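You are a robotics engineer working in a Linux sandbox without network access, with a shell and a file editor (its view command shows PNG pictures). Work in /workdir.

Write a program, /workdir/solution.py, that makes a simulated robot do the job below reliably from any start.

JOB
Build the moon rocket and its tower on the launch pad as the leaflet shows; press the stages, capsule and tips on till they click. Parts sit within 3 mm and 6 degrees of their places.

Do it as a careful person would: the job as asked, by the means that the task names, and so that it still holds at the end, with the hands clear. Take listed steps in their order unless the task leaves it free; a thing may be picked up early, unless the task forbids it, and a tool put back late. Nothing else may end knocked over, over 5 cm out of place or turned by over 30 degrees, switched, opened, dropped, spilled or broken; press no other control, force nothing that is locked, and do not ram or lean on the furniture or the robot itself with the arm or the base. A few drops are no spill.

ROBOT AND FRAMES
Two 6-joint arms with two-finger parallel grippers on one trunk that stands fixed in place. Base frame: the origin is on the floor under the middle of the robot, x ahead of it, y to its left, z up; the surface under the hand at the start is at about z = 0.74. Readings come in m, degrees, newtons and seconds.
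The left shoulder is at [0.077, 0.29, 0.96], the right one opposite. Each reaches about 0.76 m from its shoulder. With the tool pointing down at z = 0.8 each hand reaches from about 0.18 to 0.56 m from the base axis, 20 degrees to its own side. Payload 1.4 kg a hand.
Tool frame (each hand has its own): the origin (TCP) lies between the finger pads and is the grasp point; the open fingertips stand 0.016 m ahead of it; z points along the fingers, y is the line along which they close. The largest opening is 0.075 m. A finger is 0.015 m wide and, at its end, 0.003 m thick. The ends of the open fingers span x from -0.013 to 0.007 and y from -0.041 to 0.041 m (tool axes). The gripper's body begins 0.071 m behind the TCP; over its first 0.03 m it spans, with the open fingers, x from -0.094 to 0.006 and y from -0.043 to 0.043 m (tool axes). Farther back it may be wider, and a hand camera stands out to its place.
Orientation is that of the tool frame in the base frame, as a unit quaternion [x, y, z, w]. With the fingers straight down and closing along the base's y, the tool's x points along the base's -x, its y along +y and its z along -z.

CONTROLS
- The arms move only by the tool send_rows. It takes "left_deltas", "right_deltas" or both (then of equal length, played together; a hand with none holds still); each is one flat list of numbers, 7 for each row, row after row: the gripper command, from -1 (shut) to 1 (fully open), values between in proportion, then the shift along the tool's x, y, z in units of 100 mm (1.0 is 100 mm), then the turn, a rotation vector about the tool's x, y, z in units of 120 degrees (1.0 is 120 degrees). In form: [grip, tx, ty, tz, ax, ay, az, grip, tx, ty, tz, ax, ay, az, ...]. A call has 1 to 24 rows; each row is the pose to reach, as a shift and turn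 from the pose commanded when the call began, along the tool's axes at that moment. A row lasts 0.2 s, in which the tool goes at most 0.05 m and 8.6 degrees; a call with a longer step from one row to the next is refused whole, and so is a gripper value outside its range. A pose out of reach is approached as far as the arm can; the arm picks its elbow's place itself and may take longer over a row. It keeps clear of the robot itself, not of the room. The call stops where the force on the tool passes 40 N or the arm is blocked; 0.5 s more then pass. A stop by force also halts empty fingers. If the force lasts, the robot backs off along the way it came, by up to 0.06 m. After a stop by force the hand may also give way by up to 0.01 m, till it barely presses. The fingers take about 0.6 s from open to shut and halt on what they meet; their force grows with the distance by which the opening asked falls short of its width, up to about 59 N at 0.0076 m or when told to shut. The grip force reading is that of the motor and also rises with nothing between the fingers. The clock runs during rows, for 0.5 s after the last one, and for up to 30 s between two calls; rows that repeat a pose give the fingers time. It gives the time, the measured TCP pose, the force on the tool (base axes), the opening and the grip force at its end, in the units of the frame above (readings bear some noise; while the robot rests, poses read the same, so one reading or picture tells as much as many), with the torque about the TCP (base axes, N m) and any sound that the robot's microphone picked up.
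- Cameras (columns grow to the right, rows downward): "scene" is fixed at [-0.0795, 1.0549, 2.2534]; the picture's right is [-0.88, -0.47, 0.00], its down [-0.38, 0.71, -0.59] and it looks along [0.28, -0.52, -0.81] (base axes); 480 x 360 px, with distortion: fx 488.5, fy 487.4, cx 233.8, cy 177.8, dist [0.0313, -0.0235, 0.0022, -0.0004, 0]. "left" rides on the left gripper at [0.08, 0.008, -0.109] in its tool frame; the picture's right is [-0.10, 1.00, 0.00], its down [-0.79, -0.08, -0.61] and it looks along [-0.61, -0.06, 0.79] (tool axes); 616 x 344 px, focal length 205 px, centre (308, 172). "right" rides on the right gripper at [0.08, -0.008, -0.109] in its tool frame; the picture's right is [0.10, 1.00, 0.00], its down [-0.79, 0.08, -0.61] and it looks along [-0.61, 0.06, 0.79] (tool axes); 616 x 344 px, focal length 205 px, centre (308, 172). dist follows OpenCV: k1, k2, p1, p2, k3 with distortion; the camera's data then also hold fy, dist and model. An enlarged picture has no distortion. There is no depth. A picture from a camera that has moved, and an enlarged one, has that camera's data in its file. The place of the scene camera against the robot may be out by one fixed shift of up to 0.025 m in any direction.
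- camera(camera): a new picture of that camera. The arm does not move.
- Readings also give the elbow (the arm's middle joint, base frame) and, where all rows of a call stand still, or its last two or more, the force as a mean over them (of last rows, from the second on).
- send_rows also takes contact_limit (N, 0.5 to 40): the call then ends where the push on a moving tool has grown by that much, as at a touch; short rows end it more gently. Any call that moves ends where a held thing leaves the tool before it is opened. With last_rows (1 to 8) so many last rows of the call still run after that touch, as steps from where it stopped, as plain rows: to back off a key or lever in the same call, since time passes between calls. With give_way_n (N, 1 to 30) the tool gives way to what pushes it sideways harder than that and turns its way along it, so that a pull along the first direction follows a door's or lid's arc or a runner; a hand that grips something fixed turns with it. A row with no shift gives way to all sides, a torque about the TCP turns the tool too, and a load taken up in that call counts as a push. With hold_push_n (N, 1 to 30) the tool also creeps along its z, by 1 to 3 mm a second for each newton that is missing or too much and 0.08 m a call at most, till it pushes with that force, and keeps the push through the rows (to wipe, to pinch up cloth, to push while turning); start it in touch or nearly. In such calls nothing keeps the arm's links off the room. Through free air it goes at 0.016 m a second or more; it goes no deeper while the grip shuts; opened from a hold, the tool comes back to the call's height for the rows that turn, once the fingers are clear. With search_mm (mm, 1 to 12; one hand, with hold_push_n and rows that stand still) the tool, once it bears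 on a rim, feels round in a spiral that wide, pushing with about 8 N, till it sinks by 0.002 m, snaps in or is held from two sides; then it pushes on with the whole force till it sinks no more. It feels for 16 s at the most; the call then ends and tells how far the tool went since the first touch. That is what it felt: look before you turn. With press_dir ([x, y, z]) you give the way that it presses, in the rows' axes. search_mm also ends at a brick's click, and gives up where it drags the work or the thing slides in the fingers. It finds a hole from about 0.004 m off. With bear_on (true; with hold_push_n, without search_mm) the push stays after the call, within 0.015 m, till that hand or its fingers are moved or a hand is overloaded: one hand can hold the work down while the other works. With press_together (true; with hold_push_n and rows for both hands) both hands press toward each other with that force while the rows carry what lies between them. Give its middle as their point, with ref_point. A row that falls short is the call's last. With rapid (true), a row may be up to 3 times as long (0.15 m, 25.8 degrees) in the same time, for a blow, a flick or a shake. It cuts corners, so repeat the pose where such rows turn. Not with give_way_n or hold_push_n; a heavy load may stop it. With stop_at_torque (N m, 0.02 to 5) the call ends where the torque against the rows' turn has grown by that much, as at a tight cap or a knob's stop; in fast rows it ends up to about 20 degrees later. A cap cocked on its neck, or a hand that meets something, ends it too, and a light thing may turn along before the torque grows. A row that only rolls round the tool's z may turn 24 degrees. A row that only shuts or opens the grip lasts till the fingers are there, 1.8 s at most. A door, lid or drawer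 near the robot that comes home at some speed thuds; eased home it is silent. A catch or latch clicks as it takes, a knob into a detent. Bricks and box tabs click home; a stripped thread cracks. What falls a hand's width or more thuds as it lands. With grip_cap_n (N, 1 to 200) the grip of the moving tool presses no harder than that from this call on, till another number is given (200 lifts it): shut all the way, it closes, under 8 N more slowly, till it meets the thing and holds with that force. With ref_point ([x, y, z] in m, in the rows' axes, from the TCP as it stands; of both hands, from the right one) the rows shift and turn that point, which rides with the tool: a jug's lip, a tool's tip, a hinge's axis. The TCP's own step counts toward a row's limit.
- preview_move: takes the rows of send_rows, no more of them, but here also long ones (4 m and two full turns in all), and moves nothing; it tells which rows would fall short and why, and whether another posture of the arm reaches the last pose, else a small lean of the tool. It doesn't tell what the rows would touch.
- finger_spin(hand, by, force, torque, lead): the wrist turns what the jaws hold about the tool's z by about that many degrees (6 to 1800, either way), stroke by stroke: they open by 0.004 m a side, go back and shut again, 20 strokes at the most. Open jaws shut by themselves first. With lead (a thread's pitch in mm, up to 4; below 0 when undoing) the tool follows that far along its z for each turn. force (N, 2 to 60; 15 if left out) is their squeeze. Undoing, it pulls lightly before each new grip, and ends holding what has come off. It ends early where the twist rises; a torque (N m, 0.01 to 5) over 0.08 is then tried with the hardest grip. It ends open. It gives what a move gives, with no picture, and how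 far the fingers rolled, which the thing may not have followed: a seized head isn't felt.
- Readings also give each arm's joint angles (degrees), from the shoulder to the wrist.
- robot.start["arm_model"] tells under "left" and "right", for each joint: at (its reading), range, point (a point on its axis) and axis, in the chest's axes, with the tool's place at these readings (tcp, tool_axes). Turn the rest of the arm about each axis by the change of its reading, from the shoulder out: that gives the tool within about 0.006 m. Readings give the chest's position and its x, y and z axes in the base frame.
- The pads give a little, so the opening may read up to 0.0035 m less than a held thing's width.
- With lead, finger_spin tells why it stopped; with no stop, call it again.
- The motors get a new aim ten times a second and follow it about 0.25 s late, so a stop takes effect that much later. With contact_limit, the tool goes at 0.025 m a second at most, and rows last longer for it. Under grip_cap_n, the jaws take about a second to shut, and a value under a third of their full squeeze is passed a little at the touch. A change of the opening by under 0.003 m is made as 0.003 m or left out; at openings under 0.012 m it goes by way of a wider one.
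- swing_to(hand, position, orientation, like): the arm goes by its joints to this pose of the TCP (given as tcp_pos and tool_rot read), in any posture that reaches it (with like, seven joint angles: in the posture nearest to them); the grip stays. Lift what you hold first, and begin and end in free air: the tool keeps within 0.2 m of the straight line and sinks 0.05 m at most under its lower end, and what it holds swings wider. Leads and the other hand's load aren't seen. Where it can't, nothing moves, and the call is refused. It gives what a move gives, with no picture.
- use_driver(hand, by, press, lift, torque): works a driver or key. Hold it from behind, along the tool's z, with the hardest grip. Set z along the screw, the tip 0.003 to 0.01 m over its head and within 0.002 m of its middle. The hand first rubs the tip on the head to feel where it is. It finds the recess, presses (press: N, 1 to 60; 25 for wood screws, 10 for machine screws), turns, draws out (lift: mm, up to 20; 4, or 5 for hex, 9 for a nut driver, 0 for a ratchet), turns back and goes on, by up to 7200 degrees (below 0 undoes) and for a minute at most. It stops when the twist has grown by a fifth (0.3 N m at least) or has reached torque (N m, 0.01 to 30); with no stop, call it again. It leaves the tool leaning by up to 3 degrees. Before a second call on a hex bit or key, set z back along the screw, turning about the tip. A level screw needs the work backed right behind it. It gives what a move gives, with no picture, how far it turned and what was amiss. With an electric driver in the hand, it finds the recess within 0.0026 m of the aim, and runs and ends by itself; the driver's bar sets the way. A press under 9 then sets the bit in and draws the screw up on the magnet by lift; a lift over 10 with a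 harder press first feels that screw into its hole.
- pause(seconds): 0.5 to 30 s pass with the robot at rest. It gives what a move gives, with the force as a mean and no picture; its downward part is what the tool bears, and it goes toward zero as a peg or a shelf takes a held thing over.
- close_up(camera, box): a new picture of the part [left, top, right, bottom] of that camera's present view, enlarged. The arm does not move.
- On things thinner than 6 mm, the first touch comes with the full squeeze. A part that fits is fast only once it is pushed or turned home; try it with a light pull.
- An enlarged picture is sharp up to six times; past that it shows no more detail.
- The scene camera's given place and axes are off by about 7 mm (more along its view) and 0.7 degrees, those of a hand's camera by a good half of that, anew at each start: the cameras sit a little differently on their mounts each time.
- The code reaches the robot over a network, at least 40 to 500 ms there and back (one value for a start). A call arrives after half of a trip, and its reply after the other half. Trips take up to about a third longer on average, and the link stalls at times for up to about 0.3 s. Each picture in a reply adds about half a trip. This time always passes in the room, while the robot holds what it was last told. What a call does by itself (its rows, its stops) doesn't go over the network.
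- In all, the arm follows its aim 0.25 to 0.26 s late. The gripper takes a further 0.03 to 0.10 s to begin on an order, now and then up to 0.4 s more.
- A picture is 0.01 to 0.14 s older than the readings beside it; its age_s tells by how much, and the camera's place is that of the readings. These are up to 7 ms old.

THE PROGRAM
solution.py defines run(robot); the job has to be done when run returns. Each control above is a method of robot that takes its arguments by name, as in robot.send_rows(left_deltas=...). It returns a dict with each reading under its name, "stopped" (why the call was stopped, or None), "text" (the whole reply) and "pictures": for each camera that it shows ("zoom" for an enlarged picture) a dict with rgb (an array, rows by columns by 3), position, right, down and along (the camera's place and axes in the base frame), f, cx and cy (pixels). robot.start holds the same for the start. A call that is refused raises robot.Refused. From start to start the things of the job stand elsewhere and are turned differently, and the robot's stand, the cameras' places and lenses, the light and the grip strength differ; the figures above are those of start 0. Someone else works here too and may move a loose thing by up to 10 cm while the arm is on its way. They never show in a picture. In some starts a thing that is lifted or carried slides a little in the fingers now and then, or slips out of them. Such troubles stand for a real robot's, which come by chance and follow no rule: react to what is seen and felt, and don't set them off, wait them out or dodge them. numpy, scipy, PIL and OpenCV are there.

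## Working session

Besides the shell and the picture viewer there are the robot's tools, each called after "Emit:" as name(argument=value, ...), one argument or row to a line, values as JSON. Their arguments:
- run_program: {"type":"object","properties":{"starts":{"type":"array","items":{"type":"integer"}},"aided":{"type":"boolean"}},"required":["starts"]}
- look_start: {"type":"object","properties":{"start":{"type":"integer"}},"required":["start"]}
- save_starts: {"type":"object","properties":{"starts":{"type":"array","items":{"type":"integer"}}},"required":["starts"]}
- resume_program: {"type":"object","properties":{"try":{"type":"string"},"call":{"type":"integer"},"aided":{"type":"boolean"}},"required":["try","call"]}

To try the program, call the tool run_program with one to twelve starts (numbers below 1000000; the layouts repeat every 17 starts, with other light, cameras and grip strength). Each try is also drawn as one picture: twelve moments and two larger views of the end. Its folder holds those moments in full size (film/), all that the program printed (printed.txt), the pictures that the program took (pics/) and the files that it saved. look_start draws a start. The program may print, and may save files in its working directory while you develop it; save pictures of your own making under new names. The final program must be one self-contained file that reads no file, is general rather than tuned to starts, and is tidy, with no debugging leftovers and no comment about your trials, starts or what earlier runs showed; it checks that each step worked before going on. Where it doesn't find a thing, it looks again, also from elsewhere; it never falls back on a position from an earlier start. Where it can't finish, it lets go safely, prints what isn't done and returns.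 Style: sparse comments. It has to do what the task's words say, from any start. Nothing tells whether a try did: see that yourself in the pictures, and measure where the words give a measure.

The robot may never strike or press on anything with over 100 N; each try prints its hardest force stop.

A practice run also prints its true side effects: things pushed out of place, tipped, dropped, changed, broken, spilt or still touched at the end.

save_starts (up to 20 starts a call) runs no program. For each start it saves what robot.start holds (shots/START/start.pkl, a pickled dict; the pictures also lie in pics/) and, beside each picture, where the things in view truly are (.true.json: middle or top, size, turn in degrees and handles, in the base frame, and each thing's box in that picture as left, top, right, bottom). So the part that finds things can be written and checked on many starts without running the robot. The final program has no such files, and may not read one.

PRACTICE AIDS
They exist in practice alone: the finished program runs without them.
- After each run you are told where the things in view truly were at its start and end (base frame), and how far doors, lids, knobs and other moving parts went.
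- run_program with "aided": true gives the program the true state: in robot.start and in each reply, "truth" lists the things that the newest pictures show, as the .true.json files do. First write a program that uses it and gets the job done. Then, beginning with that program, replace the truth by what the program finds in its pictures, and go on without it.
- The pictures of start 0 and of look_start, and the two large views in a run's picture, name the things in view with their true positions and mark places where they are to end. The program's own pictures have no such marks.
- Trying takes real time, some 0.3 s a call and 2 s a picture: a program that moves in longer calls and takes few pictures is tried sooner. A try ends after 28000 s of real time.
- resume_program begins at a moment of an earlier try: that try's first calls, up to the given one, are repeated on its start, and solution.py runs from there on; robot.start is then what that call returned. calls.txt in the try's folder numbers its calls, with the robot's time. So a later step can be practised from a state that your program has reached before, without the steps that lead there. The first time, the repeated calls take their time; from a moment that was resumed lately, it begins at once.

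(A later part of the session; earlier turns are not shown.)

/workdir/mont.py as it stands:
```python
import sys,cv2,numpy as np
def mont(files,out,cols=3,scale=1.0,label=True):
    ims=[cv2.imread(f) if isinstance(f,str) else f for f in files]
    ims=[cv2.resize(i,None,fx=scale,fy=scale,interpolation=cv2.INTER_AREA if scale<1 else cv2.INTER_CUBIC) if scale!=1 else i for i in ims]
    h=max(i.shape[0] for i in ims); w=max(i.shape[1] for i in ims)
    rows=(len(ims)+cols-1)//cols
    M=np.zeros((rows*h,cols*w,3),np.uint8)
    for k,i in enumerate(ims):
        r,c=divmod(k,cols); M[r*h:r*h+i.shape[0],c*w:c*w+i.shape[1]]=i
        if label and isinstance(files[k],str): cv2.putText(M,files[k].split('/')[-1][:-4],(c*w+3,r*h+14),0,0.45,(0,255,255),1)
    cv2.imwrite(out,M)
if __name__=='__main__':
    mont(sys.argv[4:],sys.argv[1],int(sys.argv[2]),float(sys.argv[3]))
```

```bash
cd /workdir; for s in 26 28; do echo == $s; grep -E "PLAN.*tip|SETBACK|DONE.*tip|!!|bear" runs/025_start$s/trace.txt | cut -c1-170; done; for s in 2 27; do echo == $s; grep -E "PLAN.*tip.*seat" runs/025_start$s/trace.txt | cut -c1-170; done; python3 mont.py pics/a.png 2 1 runs/025_start4/ov/0428_sight_host*.jpg runs/025_start11/ov/0412_sight_host*.jpg runs/025_start11/ov/0436_confirm*.jpg $(ls runs/025_start11/ov/*confirm_yoke*.jpg)
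```

```text
== 26
 331    !! None ['heard: snap']
 371 PLAN t485 cpu32 booster tip [353.4 104.8 762.8] right cost 6.1 w25 tilt -11->-11 rest [361.4  54.9 762.8] 101 H[11.  0.  8.]
 394 PLAN t525 cpu38 booster tip [361.2  53.9 762.8] right cost 4.6 w25 tilt -49->38 rest [ 340. -120.  748.] 0 H[ 8.1  0.  18.5]
 417 PLAN t563 cpu44 booster tip [416.6 -51.7 762.8] left cost 5.9 w25 tilt -19->-19 rest [420.  -12.8 762.8] 101 H[-9.   0.   0.6]
 440 PLAN t604 cpu50 booster tip [418.2 -12.5 762.8] right cost 4.6 w25 tilt -49->38 rest [360. -30. 748.] 0 H[ 9.7  0.  19.7]
 466 PLAN t651 cpu51 booster tip [360.9 -28.7 748. ] left cost 2.1 w25 tilt -23->-23 seat H[-5.9  0.  22.6]
 496    !! None ['heard: snap']
 501 DONE booster tip True
 501 PLAN t701 cpu58 booster tip [252.1  13.1 754.8] right cost 4.9 w25 tilt 33->-47 rest [440.  20. 748.] 0 H[-12.4   0.   13.1]
 525 PLAN t742 cpu59 booster tip [439.9  19.6 748. ] left cost 2.3 w25 tilt -23->-23 seat H[-5.1  0.  20.8]
 554    !! None ['heard: snap']
 559 DONE booster tip True
 559 PLAN t791 cpu60 booster tip [ 340.8 -119.8  748. ] left cost 1.9 w25 tilt -15->-15 seat H[-4.3  0.  23.3]
 594    !! None ['heard: snap']
 599 DONE booster tip True
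 599 PLAN t842 cpu67 booster tip [ 376.1 -283.1  754.8] right cost 4.4 w25 tilt 33->-67 seat H[-12.4   0.   15.1]
 629    !! stopped in row 4 (right hand): the arm was blocked; the commanded pose is now the measured one ['stops so far: 1', 'stopped in row 4 (right hand): the arm was 
 630    !! None ['stops so far: 1']
 631    !! None ['stops so far: 1']
 632    !! None ['stops so far: 1']
 633    !! None ['stops so far: 1']
 633 bear_down
 634    !! None ['stops so far: 1']
 635    !! None ['stops so far: 1']
 636    !! stopped in row 6 (right hand): the arm was blocked; the commanded pose is now the measured one ['stops so far: 2', 'stopped in row 6 (right hand): the arm was 
 637    !! None ['stops so far: 2']
 638    !! None ['stops so far: 2']
 639    !! None ['stops so far: 2']
 640    !! None ['stops so far: 2']
 641    !! None ['stops so far: 2']
 642    !! None ['stops so far: 2']
 643 SETBACK the booster tip is not home
 643 PLAN t908 cpu69 booster tip [470.3 165.9 894.2] left cost 2.6 w25 tilt -23->-22 seat H[-5.1  0.  20.8]
 644    !! None ['stops so far: 2']
 645    !! None ['stops so far: 2']
 646    !! None ['stops so far: 2']
 649    !! None ['stops so far: 2']
 650    !! None ['stops so far: 2']
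 652    !! None ['stops so far: 2']
 653    !! None ['stops so far: 2']
 654    !! None ['stops so far: 2']
 655    !! None ['stops so far: 2']
 656    !! None ['stops so far: 2']
 657    !! None ['stops so far: 2']
 658    !! None ['stops so far: 2']
 659    !! None ['stops so far: 2']
 661    !! None ['stops so far: 2']
 662    !! None ['stops so far: 2']
 663    !! None ['stops so far: 2']
 666    !! None ['stops so far: 2']
 667    !! None ['stops so far: 2']
 668    !! None ['stops so far: 2']
 670    !! None ['stops so far: 2']
 671    !! None ['stops so far: 2']
 672    !! None ['stops so far: 2']
 673    !! None ['stops so far: 2']
 674    !! None ['heard: snap', 'stops so far: 2']
 675    !! None ['stops so far: 2']
 676    !! None ['stops so far: 2']
 677    !! None ['stops so far: 2']
 678    !! None ['stops so far: 2']
 679 DONE booster tip True
 680    !! None ['stops so far: 2']
 681    !! None ['stops so far: 2']
 684    !! None ['stops so far: 2']
 685    !! None ['stops so far: 2']
 687    !! None ['stops so far: 2']
 688    !! None ['stops so far: 2']
 689    !! None ['stops so far: 2']
 690    !! None ['stops so far: 2']
 691    !! None ['stops so far: 2']
 692    !! None ['stops so far: 2']
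 693    !! None ['stops so far: 2']
 694    !! None ['stops so far: 2']
 696    !! None ['stops so far: 2']
 697    !! None ['stops so far: 2']
 698    !! None ['stops so far: 2']
 699    !! None ['stops so far: 2']
 702    !! None ['stops so far: 2']
 703    !! None ['stops so far: 2']
 704    !! None ['stops so far: 2']
 706    !! None ['stops so far: 2']
 707    !! None ['stops so far: 2']
 708    !! None ['stops so far: 2']
 709    !! None ['stops so far: 2']
 710    !! None ['stops so far: 2']
 711    !! None ['heard: snap', 'stops so far: 2']
 712    !! None ['stops so far: 2']
 713    !! None ['stops so far: 2']
 714    !! None ['stops so far: 2']
 715    !! None ['stops so far: 2']
 717    !! None ['stops so far: 2']
 718    !! None ['stops so far: 2']
 719    !! None ['stops so far: 2']
 722    !! None ['stops so far: 2']
 722 SETBACK the right hand did not get there
 723    !! None ['stops so far: 2']
== 28
 317    !! None ['heard: snap']
 354 PLAN t480 cpu40 booster tip [334.4 -70.9 762.8] right cost 5.0 w25 tilt -11->-11 rest [464.9 -11.4 762.8] 101 H[11.  0.  8.]
 378 PLAN t521 cpu42 booster tip [465.9 -10.8 762.8] left cost 3.7 w25 tilt -49->53 seat H[ 9.7  0.  19.7]
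 410    !! None ['heard: snap']
 415 DONE booster tip True
 415 PLAN t580 cpu49 booster tip [ 587.  -148.3  762.8] right cost 5.5 w25 tilt -24->-18 rest [464.9 -11.4 762.8] 101 H[12.8  0.   9.7]
 438 PLAN t622 cpu52 booster tip [464.3 -11.  762.8] left cost 3.8 w25 tilt -41->60 seat H[10.8  0.  18.4]
 470    !! None ['heard: snap']
 475 DONE booster tip True
 475 PLAN t680 cpu59 booster tip [ 338.4 -154.9  762.8] left cost 4.7 w25 tilt -37->68 seat H[11.6  0.  16.9]
 506    !! None ['heard: snap']
 511 DONE booster tip True
 511 PLAN t740 cpu65 booster tip [ 437.7 -289.5  762. ] right cost 5.9 w25 tilt -6->-4 rest [358.6 -94.9 762.8] 101 H[-10.4   0.    3.2]
 535 PLAN t785 cpu72 booster tip [357.9 -95.1 762.8] right cost 4.6 w25 tilt 33->-67 seat H[-12.4   0.   15.1]
 563    !! stopped in row 4 (right hand): the arm was blocked; the commanded pose is now the measured one ['stops so far: 1', 'stopped in row 4 (right hand): the arm was 
 564    !! None ['stops so far: 1']
 565    !! None ['stops so far: 1']
 566    !! None ['stops so far: 1']
 567    !! None ['stops so far: 1']
 567 bear_down
 568    !! None ['stops so far: 1']
 569    !! None ['stops so far: 1']
 570    !! stopped in row 6 (right hand): the arm was blocked; the commanded pose is now the measured one ['stops so far: 2', 'stopped in row 6 (right hand): the arm was 
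 571    !! None ['stops so far: 2']
 572    !! None ['stops so far: 2']
 573    !! None ['stops so far: 2']
 574    !! None ['stops so far: 2']
 575    !! None ['stops so far: 2']
 576    !! None ['stops so far: 2']
 577 SETBACK the booster tip is not home
 577 PLAN t849 cpu74 booster tip [502.3 118.  893.7] left cost 2.5 w25 tilt -14->-15 seat H[-3.8  0.  21.4]
 578    !! None ['stops so far: 2']
 579    !! None ['stops so far: 2']
 580    !! None ['stops so far: 2']
 583    !! None ['stops so far: 2']
 584    !! None ['stops so far: 2']
 586    !! None ['stops so far: 2']
 587    !! None ['stops so far: 2']
 588    !! None ['stops so far: 2']
 589    !! None ['stops so far: 2']
 590    !! None ['stops so far: 2']
 591    !! None ['stops so far: 2']
 592    !! None ['stops so far: 2']
 593    !! None ['stops so far: 2']
 595    !! None ['stops so far: 2']
 596    !! None ['stops so far: 2']
 599    !! None ['stops so far: 2']
 600    !! None ['stops so far: 2']
 601    !! None ['stops so far: 2']
 602    !! None ['stops so far: 2']
 604    !! None ['stops so far: 2']
 605    !! None ['stops so far: 2']
 606    !! None ['stops so far: 2']
 607    !! None ['stops so far: 2']
 608    !! None ['stops so far: 2']
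 609    !! None ['stops so far: 2']
 610    !! None ['stops so far: 2']
 611    !! None ['stops so far: 2']
 612    !! None ['stops so far: 2']
 613    !! None ['stops so far: 2']
 613 bear_down
 614    !! None ['stops so far: 2']
 615    !! None ['stops so far: 2']
 616    !! None ['stops so far: 2']
 617    !! None ['stops so far: 2']
 618    !! None ['stops so far: 2']
 619    !! None ['stops so far: 2']
 620    !! stopped in row 4 (left hand): the held thing left the tool; the commanded pose is now the measured one ['heard: snap', 'stops so far: 2', 'stopped in row 4 (le
 621    !! None ['stops so far: 2']
 622    !! None ['stops so far: 2']
 623    !! None ['stops so far: 2']
 624    !! None ['stops so far: 2']
 625    !! None ['stops so far: 2']
 626 DONE booster tip True
 627    !! None ['stops so far: 2']
 628    !! None ['stops so far: 2']
 629    !! None ['stops so far: 2']
 630    !! None ['stops so far: 2']
 633    !! None ['stops so far: 2']
 634    !! None ['stops so far: 2']
 636    !! None ['stops so far: 2']
 637    !! None ['stops so far: 2']
 638    !! None ['stops so far: 2']
 639    !! None ['stops so far: 2']
 640    !! None ['stops so far: 2']
 641    !! None ['stops so far: 2']
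 642    !! None ['stops so far: 2']
 643    !! None ['stops so far: 2']
 645    !! None ['stops so far: 2']
 646    !! None ['stops so far: 2']
 649    !! None ['stops so far: 2']
 650    !! None ['stops so far: 2']
 651    !! None ['stops so far: 2']
 652    !! None ['stops so far: 2']
 653    !! None ['stops so far: 2']
 654    !! None ['stops so far: 2']
 655    !! None ['stops so far: 2']
 656    !! None ['stops so far: 2']
 659    !! None ['stops so far: 2']
 659 SETBACK the left hand did not get there
 660    !! None ['stops so far: 2']
 661    !! None ['stops so far: 2']
 662    !! None ['stops so far: 2']
 663    !! None ['stops so far: 2']
 666    !! None ['stops so far: 2']
 667    !! None ['stops so far: 2']
 669    !! None ['stops so far: 2']
 670    !! None ['stops so far: 2']
 671    !! None ['stops so far: 2']
 672    !! None ['stops so far: 2']
 673    !! None ['stops so far: 2']
 674    !! None ['stops so far: 2']
 675    !! None ['stops so far: 2']
 677    !! None ['stops so far: 2']
 678    !! None ['stops so far: 2']
 679    !! None ['stops so far: 2']
 682    !! None ['stops so far: 2']
 683    !! None ['stops so far: 2']
 684    !! None ['stops so far: 2']
 685    !! None ['stops so far: 2']
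 686    !! None ['stops so far: 2']
 688    !! None ['stops so far: 2']
 689    !! None ['stops so far: 2']
 690    !! None ['stops so far: 2']
 691    !! None ['stops so far: 2']
 692    !! None ['stops so far: 2']
 693    !! None ['heard: snap', 'stops so far: 2']
 694    !! None ['stops so far: 2']
 695    !! None ['stops so far: 2']
 696    !! None ['stops so far: 2']
 697    !! None ['stops so far: 2']
 699    !! None ['stops so far: 2']
 700    !! None ['stops so far: 2']
 703    !! None ['stops so far: 2']
 704    !! None ['stops so far: 2']
 706    !! None ['stops so far: 2']
 707    !! None ['stops so far: 2']
 708    !! None ['stops so far: 2']
 709    !! None ['stops so far: 2']
 710    !! None ['stops so far: 2']
 711    !! None ['stops so far: 2']
 712    !! None ['stops so far: 2']
 713    !! None ['stops so far: 2']
 715    !! None ['stops so far: 2']
 716    !! None ['stops so far: 2']
 719    !! None ['stops so far: 2']
 720    !! None ['stops so far: 2']
 721    !! None ['stops so far: 2']
 722    !! None ['stops so far: 2']
 723    !! None ['stops so far: 2']
 725    !! None ['stops so far: 2']
 726    !! None ['stops so far: 2']
 727    !! None ['stops so far: 2']
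 728    !! None ['stops so far: 2']
 729    !! None ['stops so far: 2']
 730    !! None ['stops so far: 2']
 731    !! None ['stops so far: 2']
 732    !! None ['stops so far: 2']
 733    !! None ['stops so far: 2']
 734    !! None ['stops so far: 2']
 735    !! None ['stops so far: 2']
 736    !! None ['stops so far: 2']
 736 bear_down
 737    !! None ['stops so far: 2']
 738    !! None ['stops so far: 2']
 739    !! None ['stops so far: 2']
 740    !! None ['stops so far: 2']
 741    !! None ['stops so far: 2']
 742    !! None ['stops so far: 2']
 743    !! None ['heard: snap', 'stops so far: 2']
 744    !! None ['stops so far: 2']
 745    !! None ['stops so far: 2']
 746    !! None ['stops so far: 2']
 747    !! None ['stops so far: 2']
 749    !! None ['stops so far: 2']
 750    !! None ['stops so far: 2']
 751    !! None ['stops so far: 2']
 754    !! None ['stops so far: 2']
 755    !! None ['stops so far: 2']
 757    !! None ['stops so far: 2']
 758    !! None ['stops so far: 2']
 759    !! None ['stops so far: 2']
 760    !! None ['stops so far: 2']
 761    !! None ['stops so far: 2']
 762    !! None ['stops so far: 2']
 763    !! None ['stops so far: 2']
 764    !! None ['stops so far: 2']
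 766    !! None ['stops so far: 2']
 767    !! None ['stops so far: 2']
 768    !! None ['stops so far: 2']
 769    !! None ['stops so far: 2']
 772    !! None ['stops so far: 2']
 773    !! None ['stops so far: 2']
 774    !! None ['stops so far: 2']
 775    !! None ['stops so far: 2']
 777    !! None ['stops so far: 2']
 778    !! None ['stops so far: 2']
 779    !! None ['stops so far: 2']
 780    !! None ['stops so far: 2']
 781    !! None ['stops so far: 2']
 783    !! None ['stops so far: 2']
 784    !! None ['stops so far: 2']
 785    !! None ['stops so far: 2']
 786    !! None ['stops so far: 2']
 787    !! None ['stops so far: 2']
 789    !! None ['stops so far: 2']
 790    !! None ['stops so far: 2']
 791    !! None ['stops so far: 2']
 792    !! None ['stops so far: 2']
 793    !! None ['stops so far: 2']
 795    !! None ['stops so far: 2']
 796    !! None ['stops so far: 2']
 797    !! None ['stops so far: 2']
 798    !! None ['stops so far: 2']
 799    !! None ['stops so far: 2']
 800    !! None ['stops so far: 2']
 802    !! None ['stops so far: 2']
 803    !! None ['stops so far: 2']
 804    !! None ['stops so far: 2']
 805    !! None ['stops so far: 2']
 806    !! None ['stops so far: 2']
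 808    !! None ['stops so far: 2']
 809    !! None ['stops so far: 2']
 810    !! None ['stops so far: 2']
 811    !! None ['stops so far: 2']
 812    !! None ['stops so far: 2']
 814    !! None ['stops so far: 2']
 815    !! None ['stops so far: 2']
 816    !! None ['stops so far: 2']
 817    !! None ['stops so far: 2']
 818    !! None ['stops so far: 2']
 820    !! None ['stops so far: 2']
 821    !! None ['stops so far: 2']
 822    !! None ['stops so far: 2']
 823    !! None ['stops so far: 2']
 824    !! None ['stops so far: 2']
 826    !! None ['stops so far: 2']
 827    !! None ['stops so far: 2']
 828    !! None ['stops so far: 2']
 829    !! None ['stops so far: 2']
 830    !! None ['stops so far: 2']
 832    !! None ['stops so far: 2']
 833    !! None ['stops so far: 2']
 834    !! None ['stops so far: 2']
 835    !! None ['stops so far: 2']
 835 SETBACK the spike does not go on
 836    !! None ['stops so far: 2']
 837    !! None ['stops so far: 2']
 838    !! None ['stops so far: 2']
 839    !! None ['stops so far: 2']
 841    !! None ['stops so far: 2']
 842    !! None ['stops so far: 2']
 843    !! None ['stops so far: 2']
 844    !! None ['stops so far: 2']
 845    !! None ['stops so far: 2']
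 846    !! None ['stops so far: 2']
 847    !! None ['stops so far: 2']
 850    !! None ['stops so far: 2']
 851    !! None ['stops so far: 2']
 853    !! None ['stops so far: 2']
 854    !! None ['stops so far: 2']
 855    !! None ['stops so far: 2']
 856    !! None ['stops so far: 2']
 857    !! None ['stops so far: 2']
 858    !! None ['stops so far: 2']
 859    !! None ['stops so far: 2']
 860    !! None ['stops so far: 2']
 862    !! None ['stops so far: 2']
 863    !! None ['stops so far: 2']
 864    !! None ['stops so far: 2']
 867    !! None ['stops so far: 2']
 868    !! None ['stops so far: 2']
 869    !! None ['stops so far: 2']
 870    !! None ['stops so far: 2']
 871    !! None ['stops so far: 2']
 872    !! None ['stops so far: 2']
 873    !! None ['stops so far: 2']
 876    !! None ['stops so far: 2']
 877    !! None ['stops so far: 2']
 879    !! None ['stops so far: 2']
 880    !! None ['stops so far: 2']
 881    !! None ['stops so far: 2']
 882    !! None ['stops so far: 2']
 883    !! None ['stops so far: 2']
 884    !! None ['stops so far: 2']
 885    !! None ['stops so far: 2']
 886    !! None ['stops so far: 2']
 888    !! None ['stops so far: 2']
 889    !! None ['stops so far: 2']
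 890    !! None ['stops so far: 2']
 893    !! None ['stops so far: 2']
 894    !! None ['stops so far: 2']
 895    !! None ['stops so far: 2']
 896    !! None ['stops so far: 2']
 898    !! None ['stops so far: 2']
 899    !! None ['stops so far: 2']
 900    !! None ['stops so far: 2']
 901    !! None ['stops so far: 2']
 902    !! None ['stops so far: 2']
 903    !! None ['stops so far: 2']
 904    !! None ['stops so far: 2']
 906    !! None ['stops so far: 2']
 907    !! None ['stops so far: 2']
 908    !! None ['stops so far: 2']
 911    !! None ['stops so far: 2']
 912    !! None ['stops so far: 2']
 914    !! None ['stops so far: 2']
 915    !! None ['stops so far: 2']
 916    !! None ['stops so far: 2']
 917    !! None ['stops so far: 2']
 918    !! None ['stops so far: 2']
 919    !! None ['stops so far: 2']
 920    !! None ['stops so far: 2']
 922    !! None ['stops so far: 2']
 923    !! None ['stops so far: 2']
 926    !! None ['stops so far: 2']
 927    !! None ['stops so far: 2']
 928    !! None ['stops so far: 2']
 929    !! None ['stops so far: 2']
 930    !! None ['stops so far: 2']
 931    !! None ['stops so far: 2']
 932    !! None ['stops so far: 2']
 935    !! None ['stops so far: 2']
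 936    !! None ['stops so far: 2']
 938    !! None ['stops so far: 2']
 939    !! None ['stops so far: 2']
 940    !! None ['stops so far: 2']
 941    !! None ['stops so far: 2']
 942    !! None ['stops so far: 2']
 943    !! None ['stops so far: 2']
 944    !! None ['stops so far: 2']
 945    !! None ['stops so far: 2']
 947    !! None ['stops so far: 2']
 948    !! None ['stops so far: 2']
 951    !! None ['stops so far: 2']
 952    !! None ['stops so far: 2']
 953    !! None ['stops so far: 2']
 954    !! None ['stops so far: 2']
 956    !! None ['stops so far: 2']
 957    !! None ['stops so far: 2']
 958    !! None ['stops so far: 2']
 959    !! None ['stops so far: 2']
 960    !! None ['stops so far: 2']
 961    !! None ['stops so far: 2']
 962    !! None ['stops so far: 2']
 963    !! None ['stops so far: 2']
 964    !! None ['stops so far: 2']
 966    !! None ['stops so far: 2']
== 2
 380 PLAN t497 cpu41 booster tip [440.6 -43.  762.8] left cost 4.0 w25 tilt -41->60 seat H[10.8  0.  18.4]
 439 PLAN t590 cpu49 booster tip [363.4 -90.2 748. ] left cost 2.5 w25 tilt -30->-30 seat H[-7.4  0.  21.8]
 496 PLAN t679 cpu59 booster tip [350.8 -98.1 762.8] left cost 3.9 w25 tilt -49->52 seat H[ 9.7  0.  19.7]
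 532 PLAN t732 cpu67 booster tip [ 563.1 -155.2  762.8] right cost 4.7 w25 tilt 33->-67 seat H[-12.4   0.   15.1]
== 27
 405 PLAN t642 cpu35 booster tip [389.8 -50.4 748. ] left cost 1.9 w25 tilt -15->-15 seat H[-4.3  0.  23.3]
 468 PLAN t755 cpu45 booster tip [ 368.9 -105.   762.8] left cost 3.8 w25 tilt -41->60 seat H[10.8  0.  18.4]
 504 PLAN t822 cpu52 booster tip [ 366.5 -291.5  762.8] right cost 4.7 w25 tilt -50->52 seat H[ 9.7  0.  19.7]
 563 PLAN t930 cpu60 booster tip [340.6 -39.3 748. ] left cost 2.2 w25 tilt -15->-15 seat H[-3.8  0.  21.4]
```

View /workdir/pics/a.png

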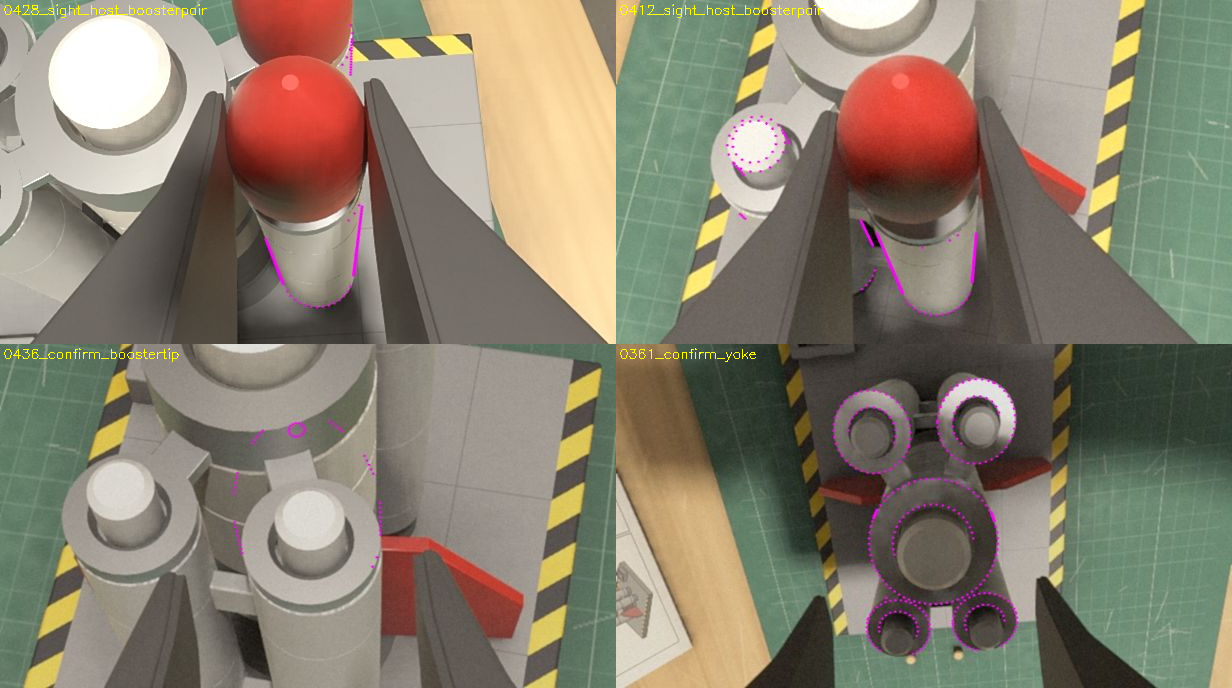

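```bash
cd /workdir/dev; wc -l *.py; cat job.py
```

```text
   203 arm.py
    87 devrun.py
    73 dims.py
     5 ed.py
   239 find.py
    52 fitdims.py
    27 geo.py
   423 job.py
   214 kin.py
   107 parts.py
   257 plan.py
   101 rob.py
   108 room.py
   230 shapes.py
    11 sol_dev.py
    26 t1.py
     9 t10.py
    15 t11.py
     7 t12.py
    12 t13.py
    10 t14.py
    12 t15.py
    16 t16.py
    27 t17.py
    19 t18.py
    13 t19.py
    23 t2.py
    10 t3.py
    19 t4.py
    20 t5.py
    38 t6.py
     5 t7.py
    14 t8.py
    14 t9.py
    34 tools.py
   155 vis.py
  2635 total
from plan import *

SURVEY = {'left': [[15, 0, 100, 70, -10, 35], [-40, 20, 80, 80, -30, 105], [25, 30, 65, 80, -10, 100],
                   [20, 30, 60, 80, 0, -40], [30, 25, 80, 75, 35, -100], [-20, -15, 110, 55, 0, -80]],
          'right': [[10, 5, 95, 75, -15, 10], [5, -5, 115, 60, -35, 100], [45, -5, 115, 20, 10, 100],
                    [15, 20, 75, 80, 10, -30], [35, 30, 70, 80, 25, -95], [5, 25, 75, 70, 5, -80]]}
PARK = {'left': rad([50, -20, 115, 50, 0, 0]), 'right': rad([-12, -25, 120, 55, 0, 0])}


class Step:
    """A step of the leaflet, in mm: the seat on the pad, how deep the part goes on and from how high it comes down.

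    A part that clicks has a ledge: the height and the width at which fingertips can bear on it."""

    def __init__(self, kind, seat, entry, rise, host, ledge=None):
        self.kind, self.seat, self.entry, self.rise = kind, turn(2, rad(seat[3])) @ shift(*np.array(seat[:3]) * MM), entry * MM, rise * MM
        self.host, self.clicks, self.ledge = host, bool(ledge), np.array(ledge or ()) * MM


STEPS = [Step(TAIL, (0, 0, 0, 0), 10.5, 40, PAD),
         *(Step(FIN, (0, 36, 0, yaw), 30, 55, TAIL) for yaw in (0, 180)),
         *(Step(BOOSTER, (36, 0, 0, yaw), 11.4, 65, PAD) for yaw in (0, 180)),
         Step(FIRST, (0, 0, 38, 0), 10, 115, TAIL, (84, 24)),
         Step(YOKE, (0, 0, 122, 0), 26, 50, FIRST),
         *(Step(TIP, (x, y, 126, 0), 11, 50, BOOSTER, (26, 17)) for x, y in PINS),
         Step(SECOND, (0, 0, 136, 0), 12, 45, FIRST, (46, 16)),
         Step(CAPSULE, (0, 0, 182, 0), 9, 35, SECOND, (27, 7)),
         Step(SPIKE, (0, 0, 209, 0), 7, 30, CAPSULE),
         Step(TOWER, (*SOCKET, 0, 0), 13.6, 40, PAD)]


class Thing:
    def __init__(self, kind, T):
        self.kind, self.T, self.step, self.lost = kind, T, None, True

    def points(self):
        return apply(self.T, self.kind.skin)


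def alike(kind, T, like):
    """Of the poses in which the part looks as it does at T, the one nearest to the other pose."""
    D = inv(T) @ like
    angle = np.arctan2(D[1, 0] - D[0, 1], D[0, 0] + D[1, 1])
    return T @ turn(2, angle - wrap(angle, 2 * np.pi / kind.fold) if kind.fold else angle)


def arm_body(arm, q):
    body, around = Shape(), unit([p for p in product((-1, 0, 1), repeat=3) if any(p)])
    for P, radii in ((hand_points(arm.tool(q), OPEN), HAND[:, 3]), (limb_points(arm, q), LIMB_RADII)):
        P = (P[:, None] + radii[:, None, None] * around).reshape(-1, 3)
        body.solid(P[np.argmax(P @ around.T, 0)] / MM)
    return body.done(), np.eye(4)


class Job:
    def __init__(self, robot):
        self.arms = [Arm(robot, hand) for hand in BASE]
        self.things = [Thing(kind, shift(0.45, 0.1, MAT_Z)) for kind in KIT]
        self.pad, self.room = self.things[0], None

    # Knowing where things are

    def survey(self):
        self.arms[1].follow([PARK['right']])
        views, corner = [], None
        for arm in self.arms:
            stops = []
            for q in SURVEY[arm.hand]:
                arm.follow([rad(q)])
                tiles = arm.tiles()
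                stops.append((arm.q, arm.play, tiles))
            arm.follow([PARK[arm.hand]])
            seen = arm.calibrate(stops)
            own = mat_corner(seen)
            corner = own if corner is None else corner
            arm.shift_frame(corner - own)
            views += [v.posed(shift(*(corner - own)) @ v.T) for v in seen]
        self.room = Room(corner)
        self.room.find_leaflet(views)
        self.room.find_cloth(views)
        for thing in self.search(views, np.zeros(2), 1):
            if thing.kind in STANDS:
                self.room.fixtures.append((STANDS[thing.kind], thing.T))

    def search(self, views, centre, radius):
        found = []
        for kind, fit in Search(self.room, views, centre - radius, centre + radius, self.bodies()).find([t.kind for t in self.things if t.lost]):
            thing = min((t for t in self.things if t.lost and t.kind is kind), key=lambda t: norm((t.T - fit.T)[:2, 3]))
            if thing is self.pad:
                self.move_pad(kind.resting(fit.T, self.room))
            thing.T, thing.lost = kind.resting(fit.T, self.room), False
            found.append(thing)
        return found

    def look_round(self, point, count=3):
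        """Pictures of a place from several sides."""
        rng, choices, views, sides = np.random.default_rng(len(self.arms[0].cal.seen)), [], [], [EZ * -1]
        for arm in self.arms:
            qs = rng.uniform(rad([-80, -25, 50, -20, -50, -110]), rad([80, 50, 130, 80, 50, 110]), (20000, 6))
            C = arm.cal.camera(qs)
            away, local = C[:, :3, 3] - point, apply(inv(C), point[None])[:, 0]
            good = norm(unit(local) - (0, -0.35, 0.94), axis=1) < 0.3
            good &= (np.abs(norm(away, axis=1) - 0.27) < 0.06) & (unit(away)[:, 2] > 0.6) & (leeway(arm.hand, qs) > rad(5))
            qs, away = qs[good][:150], away[good][:150]
            free = self.space(arm).along(arm, qs) > 0.025 if len(qs) else []
            choices += [(arm, q, side) for q, side in zip(qs[free], unit(away[free]))]
        while choices and len(sides) <= count:
            arm, q, side = choices.pop(int(np.argmax([norm(c[2] - sides, axis=1).min() + c[2][2] for c in choices])))
            self.clear_way(arm)
            if self.space(arm).route(arm, q) is not None:
                self.go(arm, q, OPEN)
                views += arm.recalibrate(arm.tiles())
                sides.append(side)
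        return views

    def seek(self, thing):
        """Looks for a lost thing: round its last place, then all over the table."""
        patches = [(*(self.room.low + (0.16, y)), MAT_Z) for y in (0.05, 0.28, 0.52, 0.75)]
        last, views = np.r_[thing.T[:2, 3], MAT_Z], []
        for point in [last] + sorted(np.array(patches), key=lambda p: norm(p - last)):
            fresh = self.look_round(point)
            for other in self.things:
                if not other.lost and not other.step and norm((other.T[:3, 3] - point)[:2]) < 0.16:
                    fit = self.measure(other, views_of(other.points(), fresh), 0.004, 0.002)
                    other.lost = fit.count > 80 and fit.score < 0.7 * other.kind.need
            views += fresh
            self.search(views, point[:2], 0.2 if point is last else 0.3)
            if not thing.lost:
                return
        raise Impasse('the %s is nowhere to be seen' % thing.kind.name)

    def bodies(self, *skip):
        return [(t.kind.shape, t.T) for t in self.things if t not in skip and not t.lost]

    def screens(self, *skip):
        return [(shape, T, -0.001) for shape, T in self.bodies(*skip)]

    def assembly(self):
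        return [t for t in self.things if t.step or t is self.pad]

    def move_pad(self, T):
        change = T @ inv(self.pad.T)
        for thing in self.assembly():
            thing.T = change @ thing.T

    def measure(self, thing, views, reach, loose):
        spread = (loose, loose, 0.0008, 0.03, 0.03, 30 * loose)
        return fit_pose(thing.kind.shape, thing.T, views, spread, reach, self.screens(thing)) if views else Fit(thing.T, 0.0, 0, None)

    def sight(self, arm, thing, reach, loose):
        """Takes a close look at a part that is to be picked up."""
        fit = self.measure(thing, [arm.look(thing.points(), 2000 * reach + 4)], reach, loose)
        if fit.score < thing.kind.need or fit.count < 30:
            thing.lost = True
            raise Setback('the %s is not where it was' % thing.kind.name)
        thing.T = alike(thing.kind, fit.T, thing.T)

    def sight_pad(self, arm):
        """The pad's pose as the arm sees it from where it is."""
        built = self.assembly()
        group = Group([(t.kind.shape, inv(self.pad.T) @ t.T) for t in built], np.zeros(3))
        views = arm.recalibrate([arm.look(np.vstack([t.points() for t in built]), 12)])
        screens = self.screens(arm.held, *built) + [(arm.held.kind.shape, arm.tool() @ arm.hold, -0.002)]
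        fits = []
        for step in 0.008 * np.array([(0, 0, 0), EX, -EX, EY, -EY, EZ, -EZ]):
            if max((f.score for f in fits), default=0) < 0.42:
                fits.append(fit_pose(group, shift(*step) @ self.pad.T, views, (0.004, 0.004, 0.002, 0.008, 0.008, 0.03), 0.008, screens, 500))
        fit = max(fits, key=lambda f: f.score)
        if fit.score < 0.3:
            self.pad.lost = fit.count > 100
            raise Setback('the pad is not where it was')
        self.move_pad(fit.T)
        return fit.T

    def sight_host(self, arm, step, goal):
        """The part's seat, from a close look at what it goes on."""
        thing, kind = arm.held, step.kind
        host = min((t for t in self.assembly() if t.kind is step.host), key=lambda t: norm((t.T - goal)[:2, 3]))
        nominal = self.pad.T @ (host.step.seat if host.step else np.eye(4))
        around = apply(shift(z=step.entry) @ goal, kind.skin[kind.skin[:, 2] < 0.02] * (1.6, 1.6, 0))
        views = [arm.look(np.vstack([apply(arm.tool() @ arm.hold, kind.skin), around, around - 0.02 * EZ]), 14)]
        self.check_hold(arm, views)
        held = [(kind.shape, arm.tool() @ arm.hold, -0.001)]
        spread = (0.0012, 0.0012, 0.0004, 0.005, 0.005, 0.03 if host.step else 0.005)
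        fit = fit_pose(host.kind.shape, host.T, views, spread, 0.003, self.screens(thing, host) + held)
        return alike(host.kind, fit.T, nominal) @ inv(nominal) @ goal

    def check_hold(self, arm, views=None, fresh=False):
        """Measures how the part sits in the fingers; a change within the picture's doubt is left out."""
        views = views or [arm.look(apply(arm.tool() @ arm.hold, arm.held.kind.skin), 18)]
        kind, T, screens = arm.held.kind, arm.tool(), self.screens(arm.held)
        spread = np.array([0.0015, 0.0005, 0.0015, 0.03, 0.06, 0.03])
        fit = fit_pose(kind.shape, T @ arm.hold, views, spread, 0.004, screens, axes=T[:3, :3])
        if fit.score < kind.need + 0.12:
            for angle, (x, z) in product(rad([0, 12, -12, 28, -28]), ((0, 0), (0, 0.006), (0.006, 0.002), (-0.006, 0.002))):
                other = fit_pose(kind.shape, T @ shift(x, 0, z) @ turn(1, angle) @ arm.hold, views, 2.5 * spread, 0.005, screens, 200, T[:3, :3])
                fit = other if other.score > fit.score + 0.05 and other.count > 0.5 * fit.count else fit
        if fit.score < 0.8 * kind.need:
            raise Setback('the %s has shifted in the fingers' % kind.name)
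        found, middle = alike(kind, fit.T, T @ arm.hold), shift(*kind.shape.middle)
        change = gap(T @ arm.hold @ middle, found @ middle)
        if fresh or change @ np.linalg.solve(fit.cov, change) > 9:
            arm.hold = inv(T) @ found

    # Moving through the room

    def robot_bodies(self, arm, parked=False):
        return [(TRUNK, arm.cal.base())] + [arm_body(a, PARK[a.hand] if parked else a.q) for a in self.arms if a is not arm]

    def space(self, arm, *skip, parked=False):
        robot = self.robot_bodies(arm, parked) if arm else []
        return Space(self.room, self.bodies(*skip) + self.room.fixtures + self.room.leaflet + robot)

    def go(self, arm, goal, opening=None):
        """Through free air to the joint angles or the pose."""
        goal = arm.joints(goal) if goal.ndim > 1 else goal
        arm.opening = opening or arm.opening
        way = None if np.isnan(goal).any() else self.space(arm, arm.held).route(arm, goal)
        if way is None:
            raise Setback('there is no free way for the %s hand' % arm.hand)
        if not arm.follow(way, 0.03 if arm.held else 0.04):
            raise Setback('the %s hand was stopped: %s' % (arm.hand, arm.stopped))

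    def clear_way(self, arm=None):
        for other in self.arms:
            if other is not arm and np.abs(other.q - PARK[other.hand]).max() > rad(5):
                self.go(other, PARK[other.hand])

    def planner(self, thing):
        spaces = {None: self.space(None, thing)}
        for arm in self.arms:
            spaces[arm] = self.space(arm, thing, parked=True)
            spaces[arm, 'robot'] = Space(self.room, self.robot_bodies(arm, True))
        return Planner(self.arms, thing.kind, spaces)

    def plan(self, thing, step, shunned):
        return self.planner(thing).plan(thing.T, self.pad.T @ step.seat, step, shunned)

    # Handling parts

    def widest(self, thing, T, width, gaps):
        """The opening that leaves the fingers most room on both their sides."""
        openings = np.minimum(width + 2 * np.array(gaps), OPEN)
        space = self.space(None, thing)
        free = np.min([space.hand(np.tile(T @ shift(z=-back), (len(gaps), 1, 1)), openings, floor=4) for back in (0, 0.01, 0.025)], 0)
        return openings[np.argmax(np.minimum(free, (openings - width) / 2))]

    def pick(self, thing, move):
        arm, kind = move.arm, thing.kind
        thing.T = move.start
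        opening = self.widest(thing, thing.T @ move.H, move.width, (0.002, 0.003, 0.004, 0.006, 0.008, 0.01))
        self.go(arm, thing.T @ move.H @ shift(z=-BACK), opening)
        arm.recalibrate([arm.picture(arm.pixels(apply(thing.T, kind.shape.middle)), 2.0)])
        self.sight(arm, thing, 0.006, 0.004)
        try:
            arm.reach(thing.T @ move.H @ shift(z=-0.02), 0.012)
            self.sight(arm, thing, 0.003, 0.002)
            grasp = thing.T @ move.H
            arm.reach(grasp @ shift(z=-0.008), 0.006)
            arm.reach(grasp, 0.004)
            arm.settle(grasp, 0.0018, 2)
            arm.grip(0)
            if not max(0.002, move.width - 0.005) < arm.width < move.width + 0.003:
                arm.grip(opening)
                raise Setback('the fingers closed beside the ' + kind.name)
        except Setback:
            arm.line(thing.T @ move.H @ shift(z=-BACK), 0.012)
            raise
        arm.held, arm.hold = thing, inv(arm.tool()) @ thing.T
        arm.hold = shift(y=(inv(move.H) - arm.hold)[1, 3]) @ arm.hold
        arm.line(shift(z=LIFT) @ grasp, 0.008)
        arm.line(shift(z=LIFT + 0.01) @ grasp @ shift(z=-0.025))
        self.check_hold(arm, fresh=True)

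    def let_go(self, arm):
        thing, T = arm.held, arm.tool()
        thing.T, arm.held = T @ arm.hold, None
        arm.grip(self.widest(thing, T, arm.width + 0.002, (0.002, 0.003, 0.004, 0.006)), 3)

    def back_off(self, arm):
        arm.line(arm.tool() @ shift(z=-BACK), 0.012)

    def set_down(self, move, careful=True):
        arm, thing = move.arm, move.arm.held
        end = alike(thing.kind, move.end, move.end @ move.H @ arm.hold) @ inv(arm.hold)
        self.go(arm, shift(z=LIFT + 0.01) @ end @ shift(z=-0.025))
        arm.recalibrate([arm.picture(arm.pixels(apply(move.end, thing.kind.shape.middle)), 2.0)])
        if careful:
            self.check_hold(arm)
        end = alike(thing.kind, move.end, end @ arm.hold) @ inv(arm.hold)
        arm.line(shift(z=0.007) @ end, 0.008)
        arm.line(shift(z=-0.002) @ end, 0.003, free=False)
        self.let_go(arm)
        thing.T = shift(*(thing.T[:3, 3] - move.end[:3, 3]) * (1, 1, 0)) @ move.rest
        self.back_off(arm)

    def free_hands(self):
        for arm in self.arms:
            if arm.held:
                move = self.planner(arm.held).way_out(arm)
                if move is None:
                    spot = shift(*self.planner(arm.held).spots(1)[0] - (arm.tool() @ arm.hold)[:3, 3]) @ arm.tool()
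                    lowest = min(apply(spot @ arm.hold, arm.held.kind.skin)[:, 2].min(), (hand_points(spot, arm.width)[:, 2] - HAND[:, 3]).min())
                    end = shift(z=MAT_Z + 0.002 - lowest) @ spot @ arm.hold
                    move = Move(arm, inv(arm.hold), arm.width, None, end, end, 0)
                self.set_down(move, False)

    def lower(self, arm, aim, step):
        """Feeds the part down, wiggling it where it sticks. True once it is in."""
        def height():
            return (arm.tool() @ arm.hold - aim)[2, 3]
        end = aim @ inv(arm.hold)
        while height() > (0.5 * step.entry if step.clicks else 0.0015):
            before = height()
            enough = max(before - 0.003, 0.0015)
            arm.line(shift(z=max(before - 0.008, -0.003)) @ end, 0.003, free=False)
            if height() > enough:
                ahead = unit(np.r_[(aim - arm.tool() @ arm.hold)[:2, 3], 0])
                sways = [ahead, ahead, np.cross(EZ, ahead), -ahead, -ahead, np.cross(ahead, EZ), ahead, 0, 0]
                arm.push(shift(z=height() - 0.003) @ end, [2.2 * sway - 2.5 * EZ for sway in sways])
                if height() > enough:
                    return height() < min(0.003, 0.35 * step.entry)
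        return True

    def press(self, arm, T, point, forces, clicks):
        """Presses harder and harder till the part clicks, then eases off."""
        for force in forces:
            if not arm.push(T, [-EZ * f for f in (force - 2.5, force - 1, force, force)], point) or arm.clicks > clicks:
                break
        arm.push(shift(z=force * 0.0003) @ T if arm.stopped else T, [-EZ * f for f in np.linspace(0 if arm.stopped else force, -2, int(force / 4) + 3)[1:]], point)

    def bear_down(self, arm, thing, step, clicks):
        """Presses a part home with the fingertips on its ledge, where they cannot slide."""
        (height, width), T = step.ledge, arm.tool()
        ends = apply(pose(T[:3, :3]), [(-0.0076, 0, 0.0195), (0.0054, 0, 0.016)])
        ledge = apply(thing.T, height * EZ)
        T = pose(T[:3, :3], ledge - np.average(ends, 0, np.exp(-ends[:, 2] / 0.002)))
        arm.line(shift(z=0.003) @ T, 0.005)
        arm.grip(width - 0.003, 3)
        self.press(arm, T, ledge, range(14, 38, 4), clicks)
        arm.grip(width + 0.01, 3)

    def seat(self, step, move):
        arm, thing, kind = move.arm, move.arm.held, step.kind
        spin = inv(self.pad.T @ step.seat) @ alike(kind, move.end, move.end @ move.H @ arm.hold)
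        berth = shift(y=0.003 * (kind is FIN))
        self.go(arm, shift(z=step.rise) @ self.pad.T @ step.seat @ spin @ berth @ inv(arm.hold))
        self.check_hold(arm)
        goal, clicks, allowance = self.sight_pad(arm) @ step.seat @ spin, arm.clicks, np.zeros(3)
        end = goal @ inv(arm.hold)
        if not joint_room(arm.joints(end)) > 0 or self.space(None, thing).hand(end[None], arm.width + 0.001)[0] < -0.0025:
            raise Setback('the %s cannot be put on as it sits in the fingers' % kind.name)
        arm.settle(shift(z=step.rise) @ goal @ berth @ inv(arm.hold), 0.002, 2)
        try:
            arm.reach(shift(z=step.entry + 0.009) @ goal @ berth @ inv(arm.hold), 0.008)
            for attempt in range(10):
                aim = self.sight_host(arm, step, goal)
                scatter = 0.0007 * np.sqrt(max(0, attempt - 1)) * np.array([np.cos(2.4 * attempt), np.sin(2.4 * attempt), 0])
                arm.line(shift(*allowance + scatter + (step.entry + 0.003) * EZ) @ aim @ inv(arm.hold), 0.004)
                if self.lower(arm, shift(*allowance + scatter) @ aim, step):
                    break
                allowance = (allowance + 0.6 * (aim[:3, 3] + scatter - (arm.tool() @ arm.hold)[:3, 3]) * (1, 1, 0)).clip(-0.004, 0.004)
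                arm.line(shift(z=step.entry + 0.009 - (arm.tool() @ arm.hold - aim)[2, 3]) @ arm.tool(), 0.005, free=False)
            else:
                raise Setback('the %s does not go on' % kind.name)
        except Setback:
            arm.line(shift(z=step.rise - (arm.tool() @ arm.hold - goal)[2, 3]) @ arm.tool(), 0.008)
            raise
        end = shift(*(arm.tool() @ arm.hold - aim)[:2, 3] / 2) @ aim @ inv(arm.hold)
        self.press(arm, end, aim[:3, 3], (5, 11, 15, 18, 21, 24) if step.clicks else (4,), clicks)
        self.let_go(arm)
        thing.T = aim
        if step.clicks and arm.clicks == clicks:
            self.bear_down(arm, thing, step, clicks)
        self.back_off(arm)
        self.confirm(arm, thing, step, arm.clicks > clicks)

    def confirm(self, arm, thing, step, clicked):
        """Checks that the part has stayed on its seat."""
        aim = thing.T
        fit = fit_pose(thing.kind.shape, aim, [arm.look(thing.points(), 14)], (0.002,) * 3 + (0.04,) * 3, 0.004, self.screens(thing))
        off = gap(aim, fit.T)
        if not clicked:
            if fit.score < 0.7 * thing.kind.need and fit.count > 40:
                thing.lost = True
                raise Setback('the %s has not stayed on' % thing.kind.name)
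            if step.clicks or off[2] > 0.003 or norm(off[:2]) > 0.004 or norm(off[3:5]) > rad(6):
                thing.T = fit.T
                raise Setback('the %s is not home' % thing.kind.name)
        thing.T, thing.step = moved(aim, off * (1, 1, 0, 0, 0, 1)), step

    # The job

    def advance(self, step, shunned):
        """One move of a part: to its seat, or to a spot from where it gets there."""
        self.free_hands()
        parts = sorted((t for t in self.things if t.kind is step.kind and not t.step), key=lambda t: norm((t.T - self.pad.T)[:2, 3]))
        for thing in (self.pad, *parts):
            if thing.lost:
                self.seek(thing)
        thing, move = next(((t, m) for t in parts for m in [self.plan(t, step, shunned)] if m), (None, None))
        if not move:
            raise Impasse('no hand can bring the %s to its seat' % step.kind.name)
        shunned.append(move)
        self.clear_way(move.arm)
        self.pick(thing, move)
        self.seat(step, move) if move.rest is None else self.set_down(move)
        shunned.pop()

    def do(self, step):
        shunned = []
        for _ in range(14):
            if any(t.step is step for t in self.things):
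                return
            try:
                self.advance(step, shunned)
            except Setback as why:
                print('%s; trying again' % why)
        raise Impasse('the %s would not go on' % step.kind.name)


class Impasse(Exception):
    """A step cannot be done."""
```

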